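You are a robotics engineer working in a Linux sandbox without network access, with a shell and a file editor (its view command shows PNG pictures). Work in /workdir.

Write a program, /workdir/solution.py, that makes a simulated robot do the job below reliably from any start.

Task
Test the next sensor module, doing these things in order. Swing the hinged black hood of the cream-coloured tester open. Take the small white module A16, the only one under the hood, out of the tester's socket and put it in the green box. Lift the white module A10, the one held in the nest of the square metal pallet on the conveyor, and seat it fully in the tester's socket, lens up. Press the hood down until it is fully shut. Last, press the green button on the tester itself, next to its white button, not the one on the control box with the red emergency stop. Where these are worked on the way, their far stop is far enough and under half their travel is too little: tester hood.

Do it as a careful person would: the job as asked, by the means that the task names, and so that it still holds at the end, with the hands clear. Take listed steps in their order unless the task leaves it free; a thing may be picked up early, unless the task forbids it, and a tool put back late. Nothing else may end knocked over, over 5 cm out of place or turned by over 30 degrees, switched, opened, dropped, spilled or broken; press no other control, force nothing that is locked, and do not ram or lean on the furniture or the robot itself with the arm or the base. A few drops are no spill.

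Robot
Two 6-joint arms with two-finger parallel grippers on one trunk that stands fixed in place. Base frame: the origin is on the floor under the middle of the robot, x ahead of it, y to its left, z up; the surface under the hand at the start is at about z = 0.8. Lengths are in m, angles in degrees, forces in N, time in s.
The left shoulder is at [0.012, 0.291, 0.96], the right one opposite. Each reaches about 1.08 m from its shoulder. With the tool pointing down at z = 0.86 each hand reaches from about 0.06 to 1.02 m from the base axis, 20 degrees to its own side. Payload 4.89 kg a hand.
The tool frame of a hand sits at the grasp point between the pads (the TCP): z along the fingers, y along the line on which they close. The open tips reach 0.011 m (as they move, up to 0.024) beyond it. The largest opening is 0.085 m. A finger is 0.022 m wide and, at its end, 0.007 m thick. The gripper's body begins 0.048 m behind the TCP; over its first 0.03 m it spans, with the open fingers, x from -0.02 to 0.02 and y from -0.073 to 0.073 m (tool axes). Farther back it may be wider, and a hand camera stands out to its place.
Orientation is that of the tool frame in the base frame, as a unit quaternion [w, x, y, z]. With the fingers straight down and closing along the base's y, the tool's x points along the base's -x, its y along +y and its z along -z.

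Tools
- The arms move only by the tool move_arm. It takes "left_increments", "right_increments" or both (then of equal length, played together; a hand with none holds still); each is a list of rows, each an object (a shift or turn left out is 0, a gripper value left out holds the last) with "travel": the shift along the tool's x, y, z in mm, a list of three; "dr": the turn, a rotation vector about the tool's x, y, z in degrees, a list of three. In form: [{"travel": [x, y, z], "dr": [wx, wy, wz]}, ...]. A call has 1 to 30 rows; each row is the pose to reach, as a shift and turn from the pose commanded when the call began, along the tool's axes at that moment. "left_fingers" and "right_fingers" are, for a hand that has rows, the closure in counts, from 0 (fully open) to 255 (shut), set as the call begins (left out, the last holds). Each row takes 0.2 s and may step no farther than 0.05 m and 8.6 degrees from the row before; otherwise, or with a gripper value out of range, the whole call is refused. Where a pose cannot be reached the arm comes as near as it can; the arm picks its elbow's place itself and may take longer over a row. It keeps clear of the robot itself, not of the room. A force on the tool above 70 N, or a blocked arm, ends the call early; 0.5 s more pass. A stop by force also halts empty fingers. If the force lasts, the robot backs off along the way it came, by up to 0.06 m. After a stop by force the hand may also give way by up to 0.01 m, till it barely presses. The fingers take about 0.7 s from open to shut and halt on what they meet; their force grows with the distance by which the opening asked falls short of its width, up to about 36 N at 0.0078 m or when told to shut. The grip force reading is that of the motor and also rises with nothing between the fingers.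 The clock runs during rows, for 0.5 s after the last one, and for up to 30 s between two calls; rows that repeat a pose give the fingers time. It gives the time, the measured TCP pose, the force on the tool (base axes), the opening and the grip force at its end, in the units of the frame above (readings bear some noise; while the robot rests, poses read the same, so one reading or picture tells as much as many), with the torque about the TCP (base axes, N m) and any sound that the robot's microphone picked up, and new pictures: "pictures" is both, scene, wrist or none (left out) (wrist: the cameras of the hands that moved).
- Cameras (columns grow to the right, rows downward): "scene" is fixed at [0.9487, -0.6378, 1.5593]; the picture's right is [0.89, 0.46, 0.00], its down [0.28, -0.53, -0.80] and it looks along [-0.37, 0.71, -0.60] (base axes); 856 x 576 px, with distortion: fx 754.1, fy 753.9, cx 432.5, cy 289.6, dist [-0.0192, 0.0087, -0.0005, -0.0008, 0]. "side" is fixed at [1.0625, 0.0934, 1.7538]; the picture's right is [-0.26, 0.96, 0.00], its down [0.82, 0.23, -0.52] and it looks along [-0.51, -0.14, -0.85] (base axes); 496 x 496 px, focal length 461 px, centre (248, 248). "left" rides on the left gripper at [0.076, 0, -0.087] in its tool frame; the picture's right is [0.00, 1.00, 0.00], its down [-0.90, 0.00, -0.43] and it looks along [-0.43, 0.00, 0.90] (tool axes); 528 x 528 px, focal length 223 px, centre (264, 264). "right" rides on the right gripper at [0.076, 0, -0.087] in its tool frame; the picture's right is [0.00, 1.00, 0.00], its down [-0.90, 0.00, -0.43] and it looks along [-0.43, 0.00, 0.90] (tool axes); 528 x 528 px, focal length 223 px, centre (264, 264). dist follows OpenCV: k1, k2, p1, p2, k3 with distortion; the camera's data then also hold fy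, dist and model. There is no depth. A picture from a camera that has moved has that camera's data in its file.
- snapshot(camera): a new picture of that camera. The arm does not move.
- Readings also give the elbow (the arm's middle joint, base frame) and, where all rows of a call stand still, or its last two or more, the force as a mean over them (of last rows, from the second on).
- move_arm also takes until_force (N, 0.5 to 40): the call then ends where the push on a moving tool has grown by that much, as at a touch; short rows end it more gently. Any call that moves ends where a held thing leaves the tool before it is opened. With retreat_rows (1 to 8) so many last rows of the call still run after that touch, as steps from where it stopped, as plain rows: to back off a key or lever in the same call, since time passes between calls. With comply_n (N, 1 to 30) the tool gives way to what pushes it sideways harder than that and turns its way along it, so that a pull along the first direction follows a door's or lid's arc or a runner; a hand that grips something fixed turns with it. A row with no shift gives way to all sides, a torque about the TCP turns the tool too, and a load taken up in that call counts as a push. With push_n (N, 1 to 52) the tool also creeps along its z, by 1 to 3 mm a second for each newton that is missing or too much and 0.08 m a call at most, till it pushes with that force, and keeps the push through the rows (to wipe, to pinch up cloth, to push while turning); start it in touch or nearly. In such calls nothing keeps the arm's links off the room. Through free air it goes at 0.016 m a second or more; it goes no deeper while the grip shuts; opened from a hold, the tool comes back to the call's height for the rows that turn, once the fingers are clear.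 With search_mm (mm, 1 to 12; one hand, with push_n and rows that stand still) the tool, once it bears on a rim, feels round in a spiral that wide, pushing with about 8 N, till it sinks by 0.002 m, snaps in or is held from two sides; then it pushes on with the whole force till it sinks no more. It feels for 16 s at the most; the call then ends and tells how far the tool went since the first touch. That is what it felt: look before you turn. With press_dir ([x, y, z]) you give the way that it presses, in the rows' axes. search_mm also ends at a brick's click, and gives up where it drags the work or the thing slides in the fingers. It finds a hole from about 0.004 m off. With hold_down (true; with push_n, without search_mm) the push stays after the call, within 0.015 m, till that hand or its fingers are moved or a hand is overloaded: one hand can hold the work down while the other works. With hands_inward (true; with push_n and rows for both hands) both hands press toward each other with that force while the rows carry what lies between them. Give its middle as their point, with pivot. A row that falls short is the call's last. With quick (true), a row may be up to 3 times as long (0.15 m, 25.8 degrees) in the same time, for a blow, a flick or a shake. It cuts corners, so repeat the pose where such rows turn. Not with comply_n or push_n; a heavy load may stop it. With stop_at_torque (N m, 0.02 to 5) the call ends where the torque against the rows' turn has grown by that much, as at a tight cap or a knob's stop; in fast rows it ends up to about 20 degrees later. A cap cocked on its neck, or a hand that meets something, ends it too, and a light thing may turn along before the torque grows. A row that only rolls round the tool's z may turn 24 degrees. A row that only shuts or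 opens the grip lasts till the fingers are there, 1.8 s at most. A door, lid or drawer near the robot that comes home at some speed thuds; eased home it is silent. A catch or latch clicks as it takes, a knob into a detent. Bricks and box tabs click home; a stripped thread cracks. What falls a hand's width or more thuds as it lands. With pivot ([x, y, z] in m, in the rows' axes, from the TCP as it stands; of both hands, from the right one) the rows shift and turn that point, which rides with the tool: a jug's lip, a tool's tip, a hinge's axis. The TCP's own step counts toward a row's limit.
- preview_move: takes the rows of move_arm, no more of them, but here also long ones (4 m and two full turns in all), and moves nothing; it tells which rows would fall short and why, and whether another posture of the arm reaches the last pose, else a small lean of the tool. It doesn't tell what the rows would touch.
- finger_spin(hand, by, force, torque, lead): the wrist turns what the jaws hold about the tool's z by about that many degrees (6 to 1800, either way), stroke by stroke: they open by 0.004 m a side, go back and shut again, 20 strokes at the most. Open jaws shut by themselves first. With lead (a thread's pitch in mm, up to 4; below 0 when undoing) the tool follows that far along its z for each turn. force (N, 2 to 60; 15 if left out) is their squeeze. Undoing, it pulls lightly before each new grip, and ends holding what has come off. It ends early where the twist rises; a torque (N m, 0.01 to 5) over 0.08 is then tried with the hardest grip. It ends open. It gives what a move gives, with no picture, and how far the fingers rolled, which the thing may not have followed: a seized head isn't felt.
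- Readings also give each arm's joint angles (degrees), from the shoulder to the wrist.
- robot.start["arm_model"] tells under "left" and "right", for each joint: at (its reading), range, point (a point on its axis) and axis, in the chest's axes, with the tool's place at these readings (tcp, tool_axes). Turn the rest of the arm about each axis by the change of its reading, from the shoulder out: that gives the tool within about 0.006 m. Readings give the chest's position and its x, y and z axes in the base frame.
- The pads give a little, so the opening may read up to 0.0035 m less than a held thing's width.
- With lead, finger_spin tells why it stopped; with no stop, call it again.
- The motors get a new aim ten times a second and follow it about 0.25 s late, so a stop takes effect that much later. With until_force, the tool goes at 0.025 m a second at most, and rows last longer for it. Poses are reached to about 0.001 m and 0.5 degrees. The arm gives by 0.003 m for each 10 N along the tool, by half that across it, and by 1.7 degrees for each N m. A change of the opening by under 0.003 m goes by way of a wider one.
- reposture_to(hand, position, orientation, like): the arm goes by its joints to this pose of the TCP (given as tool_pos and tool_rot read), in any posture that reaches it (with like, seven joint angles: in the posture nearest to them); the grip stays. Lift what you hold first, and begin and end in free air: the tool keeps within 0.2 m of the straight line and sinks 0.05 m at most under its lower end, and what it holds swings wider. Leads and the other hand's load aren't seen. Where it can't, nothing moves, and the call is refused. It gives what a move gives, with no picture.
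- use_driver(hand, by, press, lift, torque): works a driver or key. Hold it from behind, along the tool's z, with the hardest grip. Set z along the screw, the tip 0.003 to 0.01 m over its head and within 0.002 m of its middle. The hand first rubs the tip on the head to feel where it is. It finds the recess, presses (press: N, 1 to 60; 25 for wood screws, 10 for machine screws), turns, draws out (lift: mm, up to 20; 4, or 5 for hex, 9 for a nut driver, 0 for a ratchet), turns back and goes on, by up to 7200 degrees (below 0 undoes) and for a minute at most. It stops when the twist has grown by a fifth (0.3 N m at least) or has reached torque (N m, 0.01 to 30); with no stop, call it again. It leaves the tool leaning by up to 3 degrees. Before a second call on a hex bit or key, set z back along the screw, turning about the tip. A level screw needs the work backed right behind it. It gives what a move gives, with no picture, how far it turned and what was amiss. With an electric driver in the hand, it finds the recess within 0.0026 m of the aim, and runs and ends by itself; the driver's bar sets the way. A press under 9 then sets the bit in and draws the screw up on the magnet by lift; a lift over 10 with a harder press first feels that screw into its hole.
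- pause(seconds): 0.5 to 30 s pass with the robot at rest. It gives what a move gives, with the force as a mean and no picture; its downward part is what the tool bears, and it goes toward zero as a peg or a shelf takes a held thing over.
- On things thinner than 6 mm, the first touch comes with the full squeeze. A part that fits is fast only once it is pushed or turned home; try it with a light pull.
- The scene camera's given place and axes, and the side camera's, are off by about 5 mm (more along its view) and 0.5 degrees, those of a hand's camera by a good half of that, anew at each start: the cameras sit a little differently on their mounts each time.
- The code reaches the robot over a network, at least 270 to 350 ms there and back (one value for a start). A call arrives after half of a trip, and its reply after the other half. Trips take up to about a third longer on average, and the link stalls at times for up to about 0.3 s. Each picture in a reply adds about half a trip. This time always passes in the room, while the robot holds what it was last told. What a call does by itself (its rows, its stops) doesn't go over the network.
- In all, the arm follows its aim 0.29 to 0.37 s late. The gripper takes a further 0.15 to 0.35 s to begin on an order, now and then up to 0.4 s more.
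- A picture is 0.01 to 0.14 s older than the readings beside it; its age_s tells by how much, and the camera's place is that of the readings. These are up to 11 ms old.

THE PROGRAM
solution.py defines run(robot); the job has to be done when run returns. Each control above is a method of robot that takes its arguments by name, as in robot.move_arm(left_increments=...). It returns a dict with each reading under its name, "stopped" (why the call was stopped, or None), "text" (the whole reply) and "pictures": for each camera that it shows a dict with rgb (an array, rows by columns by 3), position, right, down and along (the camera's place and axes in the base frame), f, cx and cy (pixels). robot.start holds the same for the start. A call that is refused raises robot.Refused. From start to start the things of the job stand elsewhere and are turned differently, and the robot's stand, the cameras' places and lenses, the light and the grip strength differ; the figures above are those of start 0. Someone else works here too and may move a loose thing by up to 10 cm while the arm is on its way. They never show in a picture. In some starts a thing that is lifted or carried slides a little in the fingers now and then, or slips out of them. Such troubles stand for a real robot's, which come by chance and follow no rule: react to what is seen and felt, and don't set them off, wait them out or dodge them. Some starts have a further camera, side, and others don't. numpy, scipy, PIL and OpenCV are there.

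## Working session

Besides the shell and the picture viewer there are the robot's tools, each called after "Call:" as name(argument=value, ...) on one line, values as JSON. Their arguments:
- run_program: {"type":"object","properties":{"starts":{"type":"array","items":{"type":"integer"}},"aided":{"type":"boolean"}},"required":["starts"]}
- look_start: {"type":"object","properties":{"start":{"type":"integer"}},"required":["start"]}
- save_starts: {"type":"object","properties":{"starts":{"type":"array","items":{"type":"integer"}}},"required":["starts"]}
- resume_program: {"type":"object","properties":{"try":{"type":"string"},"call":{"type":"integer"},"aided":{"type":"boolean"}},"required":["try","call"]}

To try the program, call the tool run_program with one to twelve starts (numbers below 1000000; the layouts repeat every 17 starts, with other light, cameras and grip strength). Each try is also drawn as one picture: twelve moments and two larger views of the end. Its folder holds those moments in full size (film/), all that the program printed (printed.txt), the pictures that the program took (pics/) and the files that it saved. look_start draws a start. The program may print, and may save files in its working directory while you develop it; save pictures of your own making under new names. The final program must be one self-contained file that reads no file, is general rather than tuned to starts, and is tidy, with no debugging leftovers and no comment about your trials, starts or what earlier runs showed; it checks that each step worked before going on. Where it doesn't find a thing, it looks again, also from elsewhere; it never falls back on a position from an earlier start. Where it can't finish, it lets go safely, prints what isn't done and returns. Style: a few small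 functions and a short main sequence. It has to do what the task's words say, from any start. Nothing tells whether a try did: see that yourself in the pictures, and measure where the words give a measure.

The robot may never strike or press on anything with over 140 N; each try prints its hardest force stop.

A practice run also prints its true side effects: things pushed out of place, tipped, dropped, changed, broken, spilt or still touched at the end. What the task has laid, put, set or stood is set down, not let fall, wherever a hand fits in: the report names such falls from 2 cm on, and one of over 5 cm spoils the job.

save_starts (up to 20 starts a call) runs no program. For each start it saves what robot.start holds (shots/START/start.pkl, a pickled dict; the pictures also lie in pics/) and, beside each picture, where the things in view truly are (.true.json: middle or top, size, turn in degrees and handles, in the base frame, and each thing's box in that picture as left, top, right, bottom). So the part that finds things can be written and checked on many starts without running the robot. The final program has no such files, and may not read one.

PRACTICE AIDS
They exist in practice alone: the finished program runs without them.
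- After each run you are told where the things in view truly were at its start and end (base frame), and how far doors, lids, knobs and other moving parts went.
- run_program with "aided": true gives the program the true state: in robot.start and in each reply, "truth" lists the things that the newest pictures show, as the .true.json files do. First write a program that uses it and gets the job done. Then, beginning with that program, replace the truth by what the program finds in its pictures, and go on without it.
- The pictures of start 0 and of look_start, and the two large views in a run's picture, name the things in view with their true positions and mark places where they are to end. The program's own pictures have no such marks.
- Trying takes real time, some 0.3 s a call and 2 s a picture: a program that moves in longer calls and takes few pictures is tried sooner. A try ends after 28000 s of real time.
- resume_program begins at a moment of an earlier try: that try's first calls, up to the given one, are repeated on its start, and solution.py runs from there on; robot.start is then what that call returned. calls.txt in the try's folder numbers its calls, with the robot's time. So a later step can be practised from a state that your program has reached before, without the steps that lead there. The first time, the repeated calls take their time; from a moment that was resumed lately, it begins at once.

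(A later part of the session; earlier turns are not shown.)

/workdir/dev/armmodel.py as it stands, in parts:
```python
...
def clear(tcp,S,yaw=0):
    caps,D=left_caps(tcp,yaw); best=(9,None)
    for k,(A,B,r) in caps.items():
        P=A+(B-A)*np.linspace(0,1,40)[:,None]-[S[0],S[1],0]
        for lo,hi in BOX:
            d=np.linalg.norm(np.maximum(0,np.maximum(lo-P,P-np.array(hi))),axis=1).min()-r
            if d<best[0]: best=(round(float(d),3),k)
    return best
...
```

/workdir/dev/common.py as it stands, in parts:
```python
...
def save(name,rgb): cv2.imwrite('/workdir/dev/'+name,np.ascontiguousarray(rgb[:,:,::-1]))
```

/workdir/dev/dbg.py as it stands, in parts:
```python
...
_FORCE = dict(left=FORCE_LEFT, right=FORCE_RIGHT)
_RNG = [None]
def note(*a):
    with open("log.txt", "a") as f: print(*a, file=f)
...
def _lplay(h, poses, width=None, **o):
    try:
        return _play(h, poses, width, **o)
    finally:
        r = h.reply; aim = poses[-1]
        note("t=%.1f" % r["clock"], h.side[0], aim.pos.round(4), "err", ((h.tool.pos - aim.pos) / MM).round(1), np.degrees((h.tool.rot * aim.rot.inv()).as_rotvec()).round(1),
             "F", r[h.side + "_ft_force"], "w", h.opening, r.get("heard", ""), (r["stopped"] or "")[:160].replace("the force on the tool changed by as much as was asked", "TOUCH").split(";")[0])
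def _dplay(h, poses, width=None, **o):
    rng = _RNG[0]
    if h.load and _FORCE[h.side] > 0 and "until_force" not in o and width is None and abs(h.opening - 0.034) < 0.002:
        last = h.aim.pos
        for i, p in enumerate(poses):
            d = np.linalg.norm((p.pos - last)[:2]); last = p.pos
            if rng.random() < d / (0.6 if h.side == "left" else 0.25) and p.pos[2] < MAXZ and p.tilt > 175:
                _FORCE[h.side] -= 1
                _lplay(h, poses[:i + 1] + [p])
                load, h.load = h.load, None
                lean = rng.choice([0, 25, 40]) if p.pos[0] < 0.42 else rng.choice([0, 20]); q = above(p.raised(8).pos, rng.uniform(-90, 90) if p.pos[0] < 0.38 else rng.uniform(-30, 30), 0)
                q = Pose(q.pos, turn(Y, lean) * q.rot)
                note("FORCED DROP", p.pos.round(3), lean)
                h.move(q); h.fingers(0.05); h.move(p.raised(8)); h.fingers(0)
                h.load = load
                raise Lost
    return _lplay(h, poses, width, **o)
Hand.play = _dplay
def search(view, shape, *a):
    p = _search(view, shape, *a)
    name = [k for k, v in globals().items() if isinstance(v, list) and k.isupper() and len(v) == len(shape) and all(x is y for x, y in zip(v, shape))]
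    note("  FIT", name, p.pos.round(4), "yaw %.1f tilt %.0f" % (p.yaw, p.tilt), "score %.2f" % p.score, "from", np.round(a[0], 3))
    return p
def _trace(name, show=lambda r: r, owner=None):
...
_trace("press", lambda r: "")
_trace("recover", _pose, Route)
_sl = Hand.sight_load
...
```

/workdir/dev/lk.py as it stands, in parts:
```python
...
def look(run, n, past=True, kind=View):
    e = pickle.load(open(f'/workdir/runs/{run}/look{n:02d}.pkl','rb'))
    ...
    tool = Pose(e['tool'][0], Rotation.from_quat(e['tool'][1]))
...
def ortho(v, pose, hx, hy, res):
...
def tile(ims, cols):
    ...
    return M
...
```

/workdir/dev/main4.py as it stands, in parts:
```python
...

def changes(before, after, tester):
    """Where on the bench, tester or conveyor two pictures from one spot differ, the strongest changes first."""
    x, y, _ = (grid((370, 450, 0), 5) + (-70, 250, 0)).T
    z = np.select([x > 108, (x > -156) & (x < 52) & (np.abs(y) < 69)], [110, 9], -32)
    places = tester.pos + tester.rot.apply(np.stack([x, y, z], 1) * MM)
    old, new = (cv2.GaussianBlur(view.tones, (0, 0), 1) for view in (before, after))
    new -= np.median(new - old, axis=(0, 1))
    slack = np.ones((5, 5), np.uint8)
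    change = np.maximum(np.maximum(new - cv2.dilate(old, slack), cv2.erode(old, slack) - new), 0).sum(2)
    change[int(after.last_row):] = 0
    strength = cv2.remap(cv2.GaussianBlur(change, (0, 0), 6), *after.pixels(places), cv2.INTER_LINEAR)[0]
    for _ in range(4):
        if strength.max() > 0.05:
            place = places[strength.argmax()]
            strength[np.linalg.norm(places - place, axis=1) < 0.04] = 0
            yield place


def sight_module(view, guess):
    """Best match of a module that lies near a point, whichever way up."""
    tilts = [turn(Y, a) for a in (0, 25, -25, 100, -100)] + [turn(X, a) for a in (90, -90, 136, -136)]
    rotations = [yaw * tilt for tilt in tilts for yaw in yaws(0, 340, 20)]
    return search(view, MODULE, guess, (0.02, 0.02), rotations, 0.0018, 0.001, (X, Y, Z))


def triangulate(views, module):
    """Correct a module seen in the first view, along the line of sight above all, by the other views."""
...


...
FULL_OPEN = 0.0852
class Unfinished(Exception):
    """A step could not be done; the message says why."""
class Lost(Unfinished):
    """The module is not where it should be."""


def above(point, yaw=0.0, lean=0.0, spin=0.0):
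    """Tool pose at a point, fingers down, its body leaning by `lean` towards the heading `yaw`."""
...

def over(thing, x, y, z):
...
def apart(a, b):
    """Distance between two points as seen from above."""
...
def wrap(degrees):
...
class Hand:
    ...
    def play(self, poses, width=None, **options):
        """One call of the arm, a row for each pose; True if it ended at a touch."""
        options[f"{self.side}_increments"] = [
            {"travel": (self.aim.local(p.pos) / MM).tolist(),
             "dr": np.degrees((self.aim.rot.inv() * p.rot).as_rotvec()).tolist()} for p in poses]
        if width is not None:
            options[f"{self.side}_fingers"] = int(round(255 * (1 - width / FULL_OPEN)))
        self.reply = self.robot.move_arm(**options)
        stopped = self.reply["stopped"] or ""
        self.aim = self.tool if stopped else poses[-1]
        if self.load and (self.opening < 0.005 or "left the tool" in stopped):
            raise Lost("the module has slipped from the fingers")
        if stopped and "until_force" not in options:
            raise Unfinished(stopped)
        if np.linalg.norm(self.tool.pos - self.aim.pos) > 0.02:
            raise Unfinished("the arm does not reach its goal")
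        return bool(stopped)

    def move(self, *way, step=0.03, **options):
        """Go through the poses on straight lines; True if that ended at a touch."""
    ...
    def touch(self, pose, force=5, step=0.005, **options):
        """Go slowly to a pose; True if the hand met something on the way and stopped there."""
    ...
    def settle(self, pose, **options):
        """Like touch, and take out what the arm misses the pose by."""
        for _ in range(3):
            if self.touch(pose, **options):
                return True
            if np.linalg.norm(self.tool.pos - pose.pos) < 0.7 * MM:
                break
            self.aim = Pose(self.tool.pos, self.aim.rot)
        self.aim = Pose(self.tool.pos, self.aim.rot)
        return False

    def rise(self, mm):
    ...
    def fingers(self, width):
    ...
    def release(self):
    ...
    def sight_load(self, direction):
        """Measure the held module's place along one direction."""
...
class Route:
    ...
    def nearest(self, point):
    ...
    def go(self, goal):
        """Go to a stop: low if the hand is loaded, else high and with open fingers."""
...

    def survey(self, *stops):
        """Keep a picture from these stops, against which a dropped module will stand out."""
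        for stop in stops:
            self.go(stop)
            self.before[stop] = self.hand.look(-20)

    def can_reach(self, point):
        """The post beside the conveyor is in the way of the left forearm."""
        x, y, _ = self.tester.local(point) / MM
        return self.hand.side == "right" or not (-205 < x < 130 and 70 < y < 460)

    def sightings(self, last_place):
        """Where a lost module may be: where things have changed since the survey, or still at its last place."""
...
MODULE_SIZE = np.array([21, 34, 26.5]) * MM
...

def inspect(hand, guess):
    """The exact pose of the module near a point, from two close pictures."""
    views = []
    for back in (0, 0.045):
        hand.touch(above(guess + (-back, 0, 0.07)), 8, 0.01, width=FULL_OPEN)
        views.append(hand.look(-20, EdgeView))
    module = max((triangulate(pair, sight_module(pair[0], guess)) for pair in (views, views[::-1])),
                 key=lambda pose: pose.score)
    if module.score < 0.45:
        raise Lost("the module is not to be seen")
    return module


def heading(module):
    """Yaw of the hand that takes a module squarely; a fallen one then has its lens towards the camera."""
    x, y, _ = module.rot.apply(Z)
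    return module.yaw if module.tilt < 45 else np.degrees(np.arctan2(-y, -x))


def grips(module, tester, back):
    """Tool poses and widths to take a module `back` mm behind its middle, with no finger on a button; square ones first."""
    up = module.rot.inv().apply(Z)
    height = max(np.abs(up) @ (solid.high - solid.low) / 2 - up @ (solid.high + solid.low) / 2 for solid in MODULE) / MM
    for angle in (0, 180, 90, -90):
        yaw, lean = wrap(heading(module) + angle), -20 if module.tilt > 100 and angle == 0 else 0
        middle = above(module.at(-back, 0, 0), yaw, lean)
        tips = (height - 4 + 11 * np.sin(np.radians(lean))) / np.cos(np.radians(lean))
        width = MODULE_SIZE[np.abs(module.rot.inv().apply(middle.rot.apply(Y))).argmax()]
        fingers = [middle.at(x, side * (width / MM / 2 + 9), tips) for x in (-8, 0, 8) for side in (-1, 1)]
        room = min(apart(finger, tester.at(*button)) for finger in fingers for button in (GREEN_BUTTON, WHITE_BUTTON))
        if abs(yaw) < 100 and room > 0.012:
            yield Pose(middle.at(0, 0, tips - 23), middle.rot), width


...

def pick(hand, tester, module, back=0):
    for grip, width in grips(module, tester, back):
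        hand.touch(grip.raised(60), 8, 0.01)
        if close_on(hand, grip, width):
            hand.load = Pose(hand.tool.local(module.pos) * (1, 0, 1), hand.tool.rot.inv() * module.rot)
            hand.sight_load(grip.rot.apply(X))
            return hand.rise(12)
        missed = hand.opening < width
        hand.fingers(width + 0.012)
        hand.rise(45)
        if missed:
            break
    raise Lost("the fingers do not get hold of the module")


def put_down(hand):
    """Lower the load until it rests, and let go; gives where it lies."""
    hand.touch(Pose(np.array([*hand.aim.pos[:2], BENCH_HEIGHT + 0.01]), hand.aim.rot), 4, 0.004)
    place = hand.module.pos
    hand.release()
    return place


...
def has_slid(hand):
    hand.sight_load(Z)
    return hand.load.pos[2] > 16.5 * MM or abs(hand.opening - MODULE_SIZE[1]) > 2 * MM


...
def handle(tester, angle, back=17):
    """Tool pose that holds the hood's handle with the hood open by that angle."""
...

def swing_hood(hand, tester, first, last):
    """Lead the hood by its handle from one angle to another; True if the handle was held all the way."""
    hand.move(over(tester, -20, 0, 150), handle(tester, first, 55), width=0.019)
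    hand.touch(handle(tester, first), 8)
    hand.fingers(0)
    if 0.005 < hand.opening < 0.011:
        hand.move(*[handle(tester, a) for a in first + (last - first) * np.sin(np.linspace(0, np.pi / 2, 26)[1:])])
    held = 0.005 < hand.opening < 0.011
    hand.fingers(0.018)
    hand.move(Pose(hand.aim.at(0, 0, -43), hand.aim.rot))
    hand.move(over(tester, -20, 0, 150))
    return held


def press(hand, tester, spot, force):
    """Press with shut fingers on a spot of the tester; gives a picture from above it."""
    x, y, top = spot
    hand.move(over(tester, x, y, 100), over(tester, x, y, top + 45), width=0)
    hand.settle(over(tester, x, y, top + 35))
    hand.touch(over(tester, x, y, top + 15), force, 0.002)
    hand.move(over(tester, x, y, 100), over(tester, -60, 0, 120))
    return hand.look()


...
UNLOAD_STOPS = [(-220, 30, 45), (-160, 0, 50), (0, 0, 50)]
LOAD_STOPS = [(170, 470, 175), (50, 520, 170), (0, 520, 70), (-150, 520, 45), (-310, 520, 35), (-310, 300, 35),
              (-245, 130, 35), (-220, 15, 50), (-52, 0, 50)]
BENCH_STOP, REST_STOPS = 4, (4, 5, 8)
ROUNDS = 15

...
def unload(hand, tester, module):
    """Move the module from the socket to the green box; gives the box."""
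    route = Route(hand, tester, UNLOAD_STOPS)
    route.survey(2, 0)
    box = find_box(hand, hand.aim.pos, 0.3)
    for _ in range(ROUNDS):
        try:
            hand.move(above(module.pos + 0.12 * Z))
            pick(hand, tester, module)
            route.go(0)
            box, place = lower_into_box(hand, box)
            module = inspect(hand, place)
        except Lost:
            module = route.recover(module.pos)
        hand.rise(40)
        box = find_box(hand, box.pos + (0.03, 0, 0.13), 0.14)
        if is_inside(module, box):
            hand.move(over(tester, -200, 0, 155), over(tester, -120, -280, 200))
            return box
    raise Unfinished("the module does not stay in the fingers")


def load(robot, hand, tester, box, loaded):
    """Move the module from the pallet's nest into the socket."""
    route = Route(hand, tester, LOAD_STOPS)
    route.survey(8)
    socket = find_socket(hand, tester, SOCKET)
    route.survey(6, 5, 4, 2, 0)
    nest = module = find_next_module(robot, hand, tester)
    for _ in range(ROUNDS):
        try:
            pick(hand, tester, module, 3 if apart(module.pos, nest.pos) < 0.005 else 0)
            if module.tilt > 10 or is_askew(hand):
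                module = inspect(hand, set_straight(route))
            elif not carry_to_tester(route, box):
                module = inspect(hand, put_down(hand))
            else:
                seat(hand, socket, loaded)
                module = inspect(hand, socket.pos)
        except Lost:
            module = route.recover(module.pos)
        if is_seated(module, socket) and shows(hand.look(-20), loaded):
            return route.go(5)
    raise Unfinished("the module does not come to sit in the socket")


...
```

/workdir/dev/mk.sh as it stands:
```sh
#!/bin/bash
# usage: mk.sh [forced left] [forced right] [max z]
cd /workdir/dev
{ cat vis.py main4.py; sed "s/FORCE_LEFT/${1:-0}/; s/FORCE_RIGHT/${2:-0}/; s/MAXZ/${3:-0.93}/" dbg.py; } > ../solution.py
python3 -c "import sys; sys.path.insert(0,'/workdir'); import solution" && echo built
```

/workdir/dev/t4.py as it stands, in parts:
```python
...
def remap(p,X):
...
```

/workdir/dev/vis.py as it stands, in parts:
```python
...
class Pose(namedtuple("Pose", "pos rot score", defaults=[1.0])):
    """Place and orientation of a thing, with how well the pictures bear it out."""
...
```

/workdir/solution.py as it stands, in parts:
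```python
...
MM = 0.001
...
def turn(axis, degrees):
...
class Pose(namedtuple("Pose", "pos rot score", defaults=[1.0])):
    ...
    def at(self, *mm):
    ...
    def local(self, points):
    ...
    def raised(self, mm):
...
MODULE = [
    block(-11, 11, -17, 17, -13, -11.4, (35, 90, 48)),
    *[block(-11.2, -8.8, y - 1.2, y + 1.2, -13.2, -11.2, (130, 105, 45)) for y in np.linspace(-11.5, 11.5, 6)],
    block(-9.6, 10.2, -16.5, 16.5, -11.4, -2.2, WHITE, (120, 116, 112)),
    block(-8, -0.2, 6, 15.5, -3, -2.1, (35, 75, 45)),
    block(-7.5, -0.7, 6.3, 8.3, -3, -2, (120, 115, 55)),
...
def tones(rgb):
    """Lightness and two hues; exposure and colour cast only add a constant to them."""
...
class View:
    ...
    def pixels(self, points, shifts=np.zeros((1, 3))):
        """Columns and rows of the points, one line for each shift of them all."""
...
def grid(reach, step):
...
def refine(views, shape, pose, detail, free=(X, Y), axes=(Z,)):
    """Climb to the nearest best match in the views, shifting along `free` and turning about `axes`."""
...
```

View /workdir/dev/a.png

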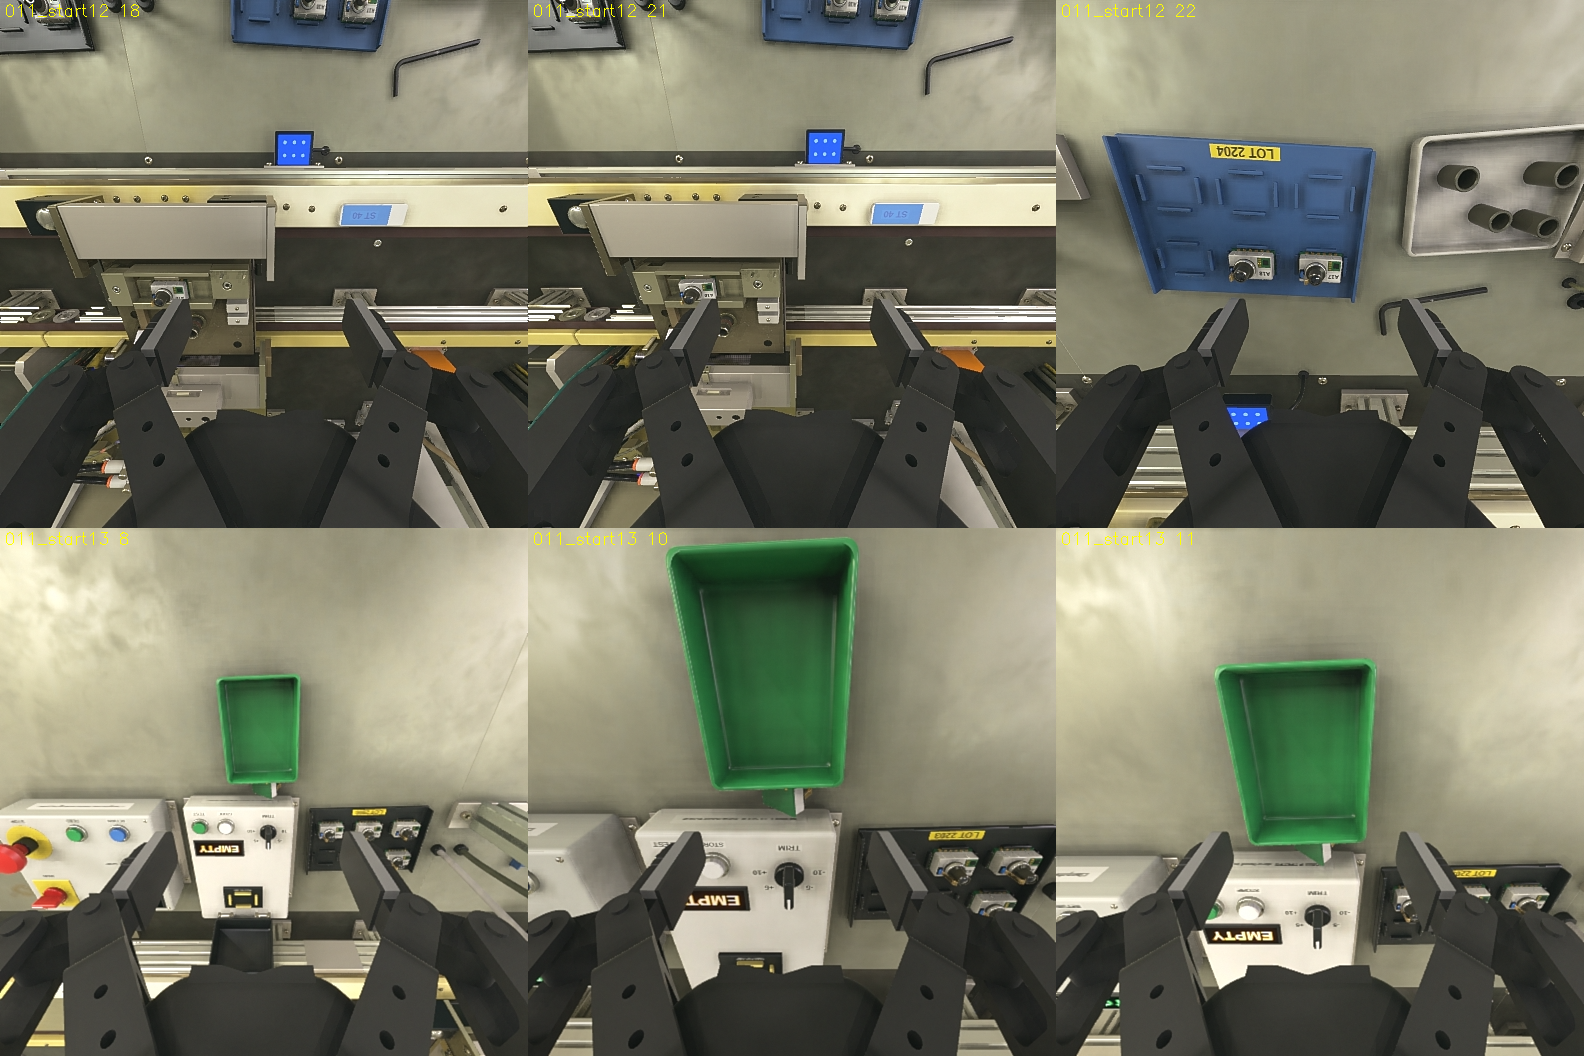

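```bash
cd /workdir/dev; cat > t18.py <<'E'
from lk import *
import re
ims=[]
for r in (0,1,3,7,10,16):
    run=f'011_start{r}'
    L=[l for l in open(f'/workdir/runs/{run}/log.txt') if 'SHUT_TESTER' in l][-1]
    S=np.array([float(x) for x in re.search(r"\] \[(.*?)\]",L).group(1).split()])
    for n in range(10,24):
        v,tool,e=look(run,n)
        if np.linalg.norm(tool.pos-S-[0,0.52,0.155])<0.01: break
    im=ortho(v,Pose(S+[-0.05,0.52,-0.035],I),160,160,0.625).copy()
    for y in (470,520): cv2.line(im,(int((y-360)*1.6),0),(int((y-360)*1.6),511),(255,0,0),1)
    for x in (-150,-50,50): cv2.line(im,(0,int((x+210)*1.6)),(511,int((x+210)*1.6)),(255,0,0),1)
    ims.append(im)
save('a.png',tile(ims,3))
E
python3 t18.py; python3 - <<'E'
import sys; sys.path.insert(0,'/workdir/dev')
from armmodel import *
for S in ((0.672,-0.105),(0.622,-0.055),(0.622,-0.005),(0.672,-0.005)):
    print(S,' y=',' '.join('%4d'%y for y in range(375,526,15)))
    for x,z in ((217,1.0),(180,1.01),(150,1.02),(120,1.02),(90,1.02),(50,1.01),(0,0.91),(-100,0.89),(-150,0.89)):
        print('   x=%4d         '%x,' '.join('%4d'%min(999,1000*clear((S[0]+x/1e3,S[1]+y/1e3,z),S)[0]) for y in range(375,526,15)))
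E
```

```text
(0.672, -0.105)  y=  375  390  405  420  435  450  465  480  495  510  525
   x= 217            54   54   54   53   53   52   52   52   52   52   52
   x= 180            59   59   61   66   73   81   88   87   86   86   85
   x= 150            29   29   33   39   49   60   72   84   98  108  106
   x= 120            -1    0    6   17   30   44   59   73   88   97  106
   x=  90           -25  -20   -5   10   25   40   49   56   64   74   85
   x=  50           -25  -20   -9    1    5    7   14   25   38   51   65
   x=   0           -45  -40  -25  -15  -15  -11    2   16   31   46   61
   x=-100           -45  -40  -25  -25  -20   -5   10   25   38   51   65
   x=-150           -45  -40  -25  -25  -20   -5   10   25   38   51   65
(0.622, -0.055)  y=  375  390  405  420  435  450  465  480  495  510  525
   x= 217            52   51   50   48   46   45   43   40   38   36   33
   x= 180            59   59   61   66   73   73   70   68   66   63   61
   x= 150            29   29   33   39   49   60   72   84   90   87   84
   x= 120            -1    0    6   17   30   44   59   73   88   97  106
   x=  90           -25  -20   -5   10   25   40   49   56   64   74   85
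   x=  50           -25  -20   -9    1    5    7   14   25   38   51   65
   x=   0           -45  -40  -27  -17  -15  -11    2   16   31   46   61
   x=-100           -45  -42  -30  -25  -20   -5   10   25   38   51   65
   x=-150           -45  -40  -25  -25  -20   -5   10   25   38   51   65
(0.622, -0.005)  y=  375  390  405  420  435  450  465  480  495  510  525
   x= 217            48   48   46   43   40   37   35   32   29   27   24
   x= 180            50   58   61   66   67   65   63   60   57   55   52
   x= 150            29   29   33   39   49   60   72   83   80   77   74
   x= 120            -1    0    6   17   30   44   59   73   88   97   97
   x=  90           -25  -20   -5   10   25   40   49   56   64   74   85
   x=  50           -25  -20   -9    1    5    7   14   25   38   51   65
   x=   0           -45  -41  -31  -24  -15  -11    2   16   31   46   60
   x=-100           -45  -42  -36  -25  -20   -5   10   23   33   44   56
   x=-150           -45  -40  -25  -25  -20   -5   10   25   38   51   65
(0.672, -0.005)  y=  375  390  405  420  435  450  465  480  495  510  525
   x= 217            50   50   48   45   43   41   38   36   33   30   27
   x= 180            52   59   61   66   73   76   74   71   68   66   63
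   x= 150            29   29   33   39   49   60   72   84   93   91   88
   x= 120            -1    0    6   17   30   44   59   73   88   97  106
   x=  90           -25  -20   -5   10   25   40   49   56   64   74   85
   x=  50           -25  -20   -9    1    5    7   14   25   38   51   65
   x=   0           -45  -41  -30  -23  -15  -11    2   16   31   46   61
   x=-100           -45  -42  -35  -25  -20   -5   10   25   37   49   60
   x=-150           -45  -40  -25  -25  -20   -5   10   25   38   51   65
```

View /workdir/dev/a.png

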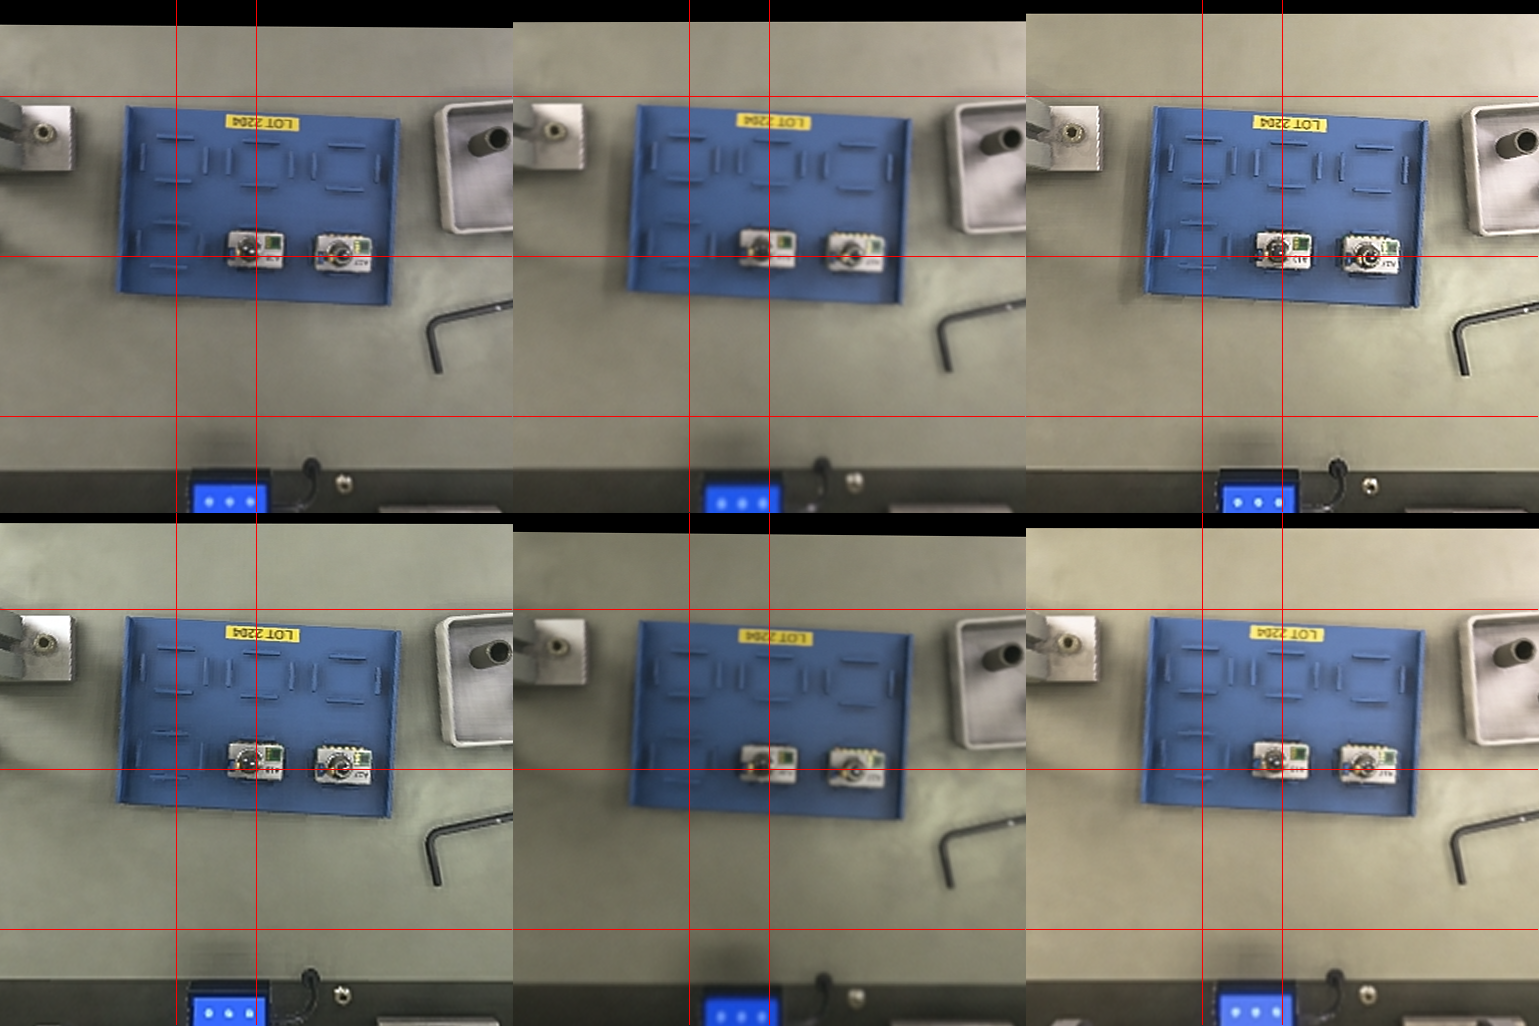

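```bash
cd /workdir/dev; cp main4.py main4_a.py; python3 - <<'E'
s=open('main4.py').read()
def rep(a,b,n=1):
    global s
    assert s.count(a)>=1,a
    s=s.replace(a,b) if n==0 else s.replace(a,b,n)
def between(a,b,new):
    global s
    i=s.index(a); j=s.index(b,i); s=s[:i]+new+s[j:]
between('def changes(','def sight_module','''def changes(before, after, tester):
    """Where on the bench, tester or conveyor two pictures from one spot differ, the strongest changes first."""
    x, y, _ = (grid((370, 450, 0), 5) + (-70, 250, 0)).T
    z = np.select([x > 108, (x > -156) & (x < 52) & (np.abs(y) < 69)], [118, 9], -32)
    places = tester.pos + tester.rot.apply(np.stack([x, y, z], 1) * MM)
    corners = after.eye + np.array([(0.05, -0.15, -0.28), (0.05, 0.15, -0.28), (0.25, 0.15, -0.28), (0.25, -0.15, -0.28)])
    warp = cv2.getPerspectiveTransform(*(np.vstack(view.pixels(corners)).T.copy() for view in (before, after)))
    old = cv2.warpPerspective(before.tones, warp, after.tones.shape[1::-1], borderMode=cv2.BORDER_REPLICATE)
    old, new = (cv2.GaussianBlur(image, (0, 0), 1) for image in (old, after.tones))
    new -= np.median(new - old, axis=(0, 1))
    slack = np.ones((5, 5), np.uint8)
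    change = np.maximum(np.maximum(new - cv2.dilate(old, slack), cv2.erode(old, slack) - new), 0).sum(2)
    change[int(after.last_row):] = 0
    strength = cv2.remap(cv2.GaussianBlur(change, (0, 0), 6), *after.pixels(places), cv2.INTER_LINEAR)[0]
    for _ in range(4):
        if strength.max() > 0.05:
            place = places[strength.argmax()]
            strength[np.linalg.norm(places - place, axis=1) < 0.035] = 0
            yield place


''')
rep("(0.02, 0.02), rotations","(0.018, 0.018), rotations")
rep('''        if self.load and (self.opening < 0.005 or "left the tool" in stopped):
            raise Lost("the module has slipped from the fingers")''','''        if "left the tool" in stopped or self.load and self.opening < 0.005:
            raise Lost("the fingers have lost their hold")''')
rep('''    """The module is not where it should be."""''','''    """A thing is not in the fingers, or not at its place, though it should be."""''')
rep('''            if np.linalg.norm(self.tool.pos - pose.pos) < 0.7 * MM:
                break
            self.aim = Pose(self.tool.pos, self.aim.rot)
        self.aim = Pose(self.tool.pos, self.aim.rot)
''','''            self.aim = Pose(self.tool.pos, self.aim.rot)
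            if np.linalg.norm(self.tool.pos - pose.pos) < 0.8 * MM:
                break
''')
rep('''    def survey(self, *stops):''','''    def can_reach(self, point):
        """The post beside the conveyor is in the way of the left forearm."""
        x, y, _ = self.tester.local(point) / MM
        return self.hand.side == "right" or not (-210 < x < 132 and 75 < y < 472)

    def survey(self, *stops):''')
between('''            self.before[stop] = self.hand.look(-20)''','def heading','''            self.before[stop] = self.hand.look(-20, EdgeView)


# ---------------------------------------------------------------- finding a loose module
def inspect(route, guess):
    """The exact pose of the module near a point, from two close pictures; from the sides if it is hidden."""
    hand = route.hand
    for yaw in (0, 90, -90):
        shifts = turn(Z, yaw).apply([(-0.045, 0, 0), (0, 0.045, 0), (0, -0.045, 0), (0.045, 0, 0)])
        views = []
        for spot in (guess, next(filter(route.can_reach, guess + shifts), guess)):
            hand.touch(above(spot + 0.078 * Z, yaw), 8, 0.01, width=FULL_OPEN)
            views.append(hand.look(-20, EdgeView))
        module = max((triangulate(pair, sight_module(pair[0], guess)) for pair in (views, views[::-1])),
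                     key=lambda pose: pose.score)
        if module.score > 0.47:
            return module
    raise Lost("the module is not to be seen")


def is_new(route, module):
    """False for a module that the survey already showed, such as a spare one."""
    return all(refine([view], MODULE, module, 0.001).score < module.score - 0.12 for view in route.before.values())


def sightings(route, last_place):
    """Where a lost module may be: where things have changed since the survey, or still at its last place."""
    here = route.hand.aim.pos
    if apart(here, last_place) < 0.06:
        yield last_place
    for stop in sorted(route.before, key=lambda stop: apart(route.low[stop].pos, here)):
        route.go(stop)
        view = route.hand.look(-20, EdgeView)
        seen = [sight_module(view, place) for place in changes(route.before[stop], view, route.tester)]
        for module in sorted(seen, key=lambda pose: -pose.score):
            if module.score > 0.44 and (apart(module.pos, last_place) < 0.02 or is_new(route, module)):
                yield module.pos
    yield last_place


def recover(route, last_place):
    """Find the module that the hand has lost."""
    hand = route.hand
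    if hand.load and hand.opening > 0.005:
        with contextlib.suppress(Lost):
            last_place = put_down(hand)
    hand.load = None
    for place in filter(route.can_reach, sightings(route, last_place)):
        route.go(route.nearest(place))
        with contextlib.suppress(Lost):
            module = inspect(route, place)
            if apart(module.pos, last_place) < 0.02 or is_new(route, module):
                return module
    raise Unfinished("the module is lost, or lies where the arm cannot get at it")


# ---------------------------------------------------------------- handling a module
GREEN_BUTTON, WHITE_BUTTON, TRIM_DIAL, HOOD_FRONT = (-130, -50, 3), (-130, -17, 3), (-122, 37, 14), (-22, 0, 39)
TIPS = 23


''')
between('def grips(','def put_down','''def extent(module, direction):
    """How far (mm) a module reaches from its middle in a direction."""
    d = module.rot.inv().apply(direction)
    return max(np.abs(d) @ (solid.high - solid.low) + d @ (solid.high + solid.low) for solid in MODULE) / 2 / MM


def grips(module, back):
    """Tool poses and widths (mm) with which to take a module `back` mm behind its middle, square ones first."""
    for angle in (0, 180, 90, -90):
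        yaw, lean = wrap(heading(module) + angle), 20 if module.tilt > 100 and angle == 0 else 0
        tool = above(module.at(-back, 0, 0), yaw, -lean)
        left, right = (extent(module, tool.rot.apply(side)) for side in (Y, -Y))
        depth = (extent(module, -Z) - 4 - 11 * np.sin(np.radians(lean))) / np.cos(np.radians(lean))
        if abs(yaw) < 100:
            yield Pose(tool.at(0, (left - right) / 2, depth - TIPS), tool.rot), left + right


def spares_controls(tester, grip, width):
    """Whether the open fingers, and their way to shut, stay off the tester's buttons and dial."""
    for control, radius in ((GREEN_BUTTON, 9), (WHITE_BUTTON, 9), (TRIM_DIAL, 13)):
        x, y, z = grip.local(tester.at(*control)) / MM
        if z < TIPS + 2 and np.hypot(max(abs(x) - 11, 0), max(abs(abs(y) - width / 2 - 6) - 6, 0)) < radius:
            return False
    return True


def close_on(hand, grip, width, slack):
    """Straddle a thing and close on it, a little higher if the fingers meet something else; False without room."""
    hand.touch(grip.raised(60), 8, 0.01)
    blocked = hand.settle(grip.raised(30), width=(width + slack) * MM) or hand.settle(grip)
    hand.rise(1.5 if blocked else 0)
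    while hand.tool.pos[2] < grip.pos[2] + 4 * MM:
        hand.fingers(0)
        if 0.018 < hand.opening < (width + 1.3) * MM:
            return True
        if hand.opening < 0.018:
            hand.release()
            raise Lost("the fingers have missed the module")
        hand.fingers((width + slack) * MM)
        hand.rise(1.5)
    hand.rise(45)
    return False


def pick(route, module, back=0):
    hand = route.hand
    for slack, (grip, width) in itertools.product((12, 6), grips(module, back)):
        if spares_controls(route.tester, grip, width) and close_on(hand, grip, width, slack):
            hand.load = Pose(hand.tool.local(module.pos) * (1, 0, 1), hand.tool.rot.inv() * module.rot)
            hand.sight_load(grip.rot.apply(X))
            return hand.rise(12)
    raise Lost("there is no room for the fingers beside the module")


''')
rep("    hand.rise(1.5 if blocked else 0)\n","")
rep('''    blocked = hand.settle(grip.raised(30), width=(width + slack) * MM) or hand.settle(grip)
''','''    if hand.settle(grip.raised(30), width=(width + slack) * MM) or hand.settle(grip):
        hand.rise(1.5)
''')
rep("abs(hand.opening - MODULE_SIZE[1]) > 2 * MM","abs(hand.opening - 0.034) > 2 * MM")
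between('def swing_hood','def press','''def swing_hood(hand, tester, first, last):
    """Lead the hood by its handle from one angle to another; True if the handle was held all the way."""
    hand.move(over(tester, -20, 0, 150), handle(tester, first, 55), width=0.019)
    hand.settle(handle(tester, first, 45))
    hand.touch(handle(tester, first), 8)
    hand.fingers(0)
    with contextlib.suppress(Lost):
        if 0.005 < hand.opening < 0.011:
            hand.move(*[handle(tester, a) for a in first + (last - first) * np.sin(np.linspace(0, np.pi / 2, 26)[1:])])
    held = 0.005 < hand.opening < 0.011
    hand.fingers(0.018)
    hand.move(Pose(hand.aim.at(0, 0, -43), hand.aim.rot), over(tester, -20, 0, 150))
    return held


''')
rep("LOAD_STOPS = [(170, 470, 175), (50, 520, 170),","LOAD_STOPS = [(160, 400, 170), (145, 460, 170), (50, 520, 170),")
between("(-150, 520, 45)","ROUNDS",'''(-150, 520, 45), (-310, 520, 35),
              (-310, 300, 35), (-245, 130, 35), (-220, 15, 50), (-52, 0, 50)]
BENCH_STOP, REST_STOPS = 5, (5, 6, 9)
''')
rep("route.survey(8)","route.survey(9)"); rep("route.survey(6, 5, 4, 2, 0)","route.survey(7, 6, 5, 3, 0)"); rep("return route.go(5)","return route.go(6)")
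rep("pick(hand, tester, module","pick(route, module",0); rep("inspect(hand, ","inspect(route, ",0); rep("route.recover(module.pos)","recover(route, module.pos)",0)
open('main4.py','w').write(s)
d=open('dbg.py').read()
i=d.index("def _dplay"); j=d.index("Hand.play = _dplay")
d=d[:i]+'''def _dplay(h, poses, width=None, **o):
    rng = _RNG[0]
    if h.load and _FORCE[h.side] > 0 and "until_force" not in o and width is None and abs(h.opening - 0.034) < 0.002:
        last = h.aim.pos
        for i, p in enumerate(poses):
            d = np.linalg.norm((p.pos - last)[:2])
            if rng.random() < d / (MAXZ if h.side == "left" else 0.25) and p.tilt > 175:
                _FORCE[h.side] -= 1
                q = Pose(last + (p.pos - last) * rng.random(), turn(Y, rng.uniform(-6, 6)) * turn(X, rng.uniform(-4, 4)) * p.rot)
                _lplay(h, poses[:i] + [Pose(q.pos, p.rot), q])
                load, h.load = h.load, None
                note("FORCED DROP", q.pos.round(3))
                _lplay(h, [p] + poses[i + 1:i + 4], 0.06); h.fingers(0)
                h.load = load
                raise Lost("forced")
            last = p.pos
    return _lplay(h, poses, width, **o)
'''+d[j:]
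d=d.replace('_trace("recover", _pose, Route)','_trace("recover", _pose)\n_trace("is_new")')
open('dbg.py','w').write(d)
E
sed -i 's/0.93/0.6/' mk.sh; ./mk.sh 4 2 0.6; cat > t19.py <<'E'
import sys,re; sys.path.insert(0,'/workdir')
from lk import *
import solution as so
so.note=lambda *a:None
def L(run,n):
    v,tool,e=look(run,n,kind=EdgeView); v.last_row=v.pixels(tool.at(11,0,-20)[None])[1].item(); return v
for run,S,pairs,bef in (('011_start12',(0.622,-0.055,0.844),[(18,21)],[13,15,16,17,18]),('011_start13',(0.622,-0.005,0.844),[(5,8),(4,9)],[4,5])):
    T=Pose(np.array(S),I); B=[L(run,n) for n in bef]
    for b,a in pairs:
        vb,va=L(run,b),L(run,a)
        for pl in so.changes(vb,va,T):
            m=so.sight_module(va,pl); print(run,a,pl.round(3),m.pos.round(3),round(m.score,2),[round(float(refine([v],MODULE,m,0.001).score),2) for v in B])
m=Pose(np.array([0.5701,0.5178,0.8181]),turn(Z,-3),0.61); print([round(float(refine([L('011_start12',n)],MODULE,m,0.001).score),2) for n in (13,15,16,17,18)])
E
python3 t19.py
```

```text
built
011_start13 8 [0.457 0.03  0.812] [0.454 0.033 0.812] 0.52 [0.03, 0.09]
011_start13 8 [ 0.517 -0.03   0.853] [ 0.509 -0.02   0.853] 0.41 [0.27, 0.29]
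011_start13 9 [0.442 0.035 0.812] [0.448 0.031 0.812] 0.55 [0.2, 0.18]
011_start13 9 [ 0.617 -0.01   0.853] [0.619 0.    0.853] 0.42 [0.16, 0.0]
011_start13 9 [0.467 0.02  0.853] [0.474 0.016 0.853] 0.36 [0.34, 0.03]
011_start13 9 [ 0.527 -0.03   0.853] [ 0.519 -0.034  0.853] 0.29 [0.19, 0.2]
[0.0, 0.0, 0.0, 0.6, 0.56]
```

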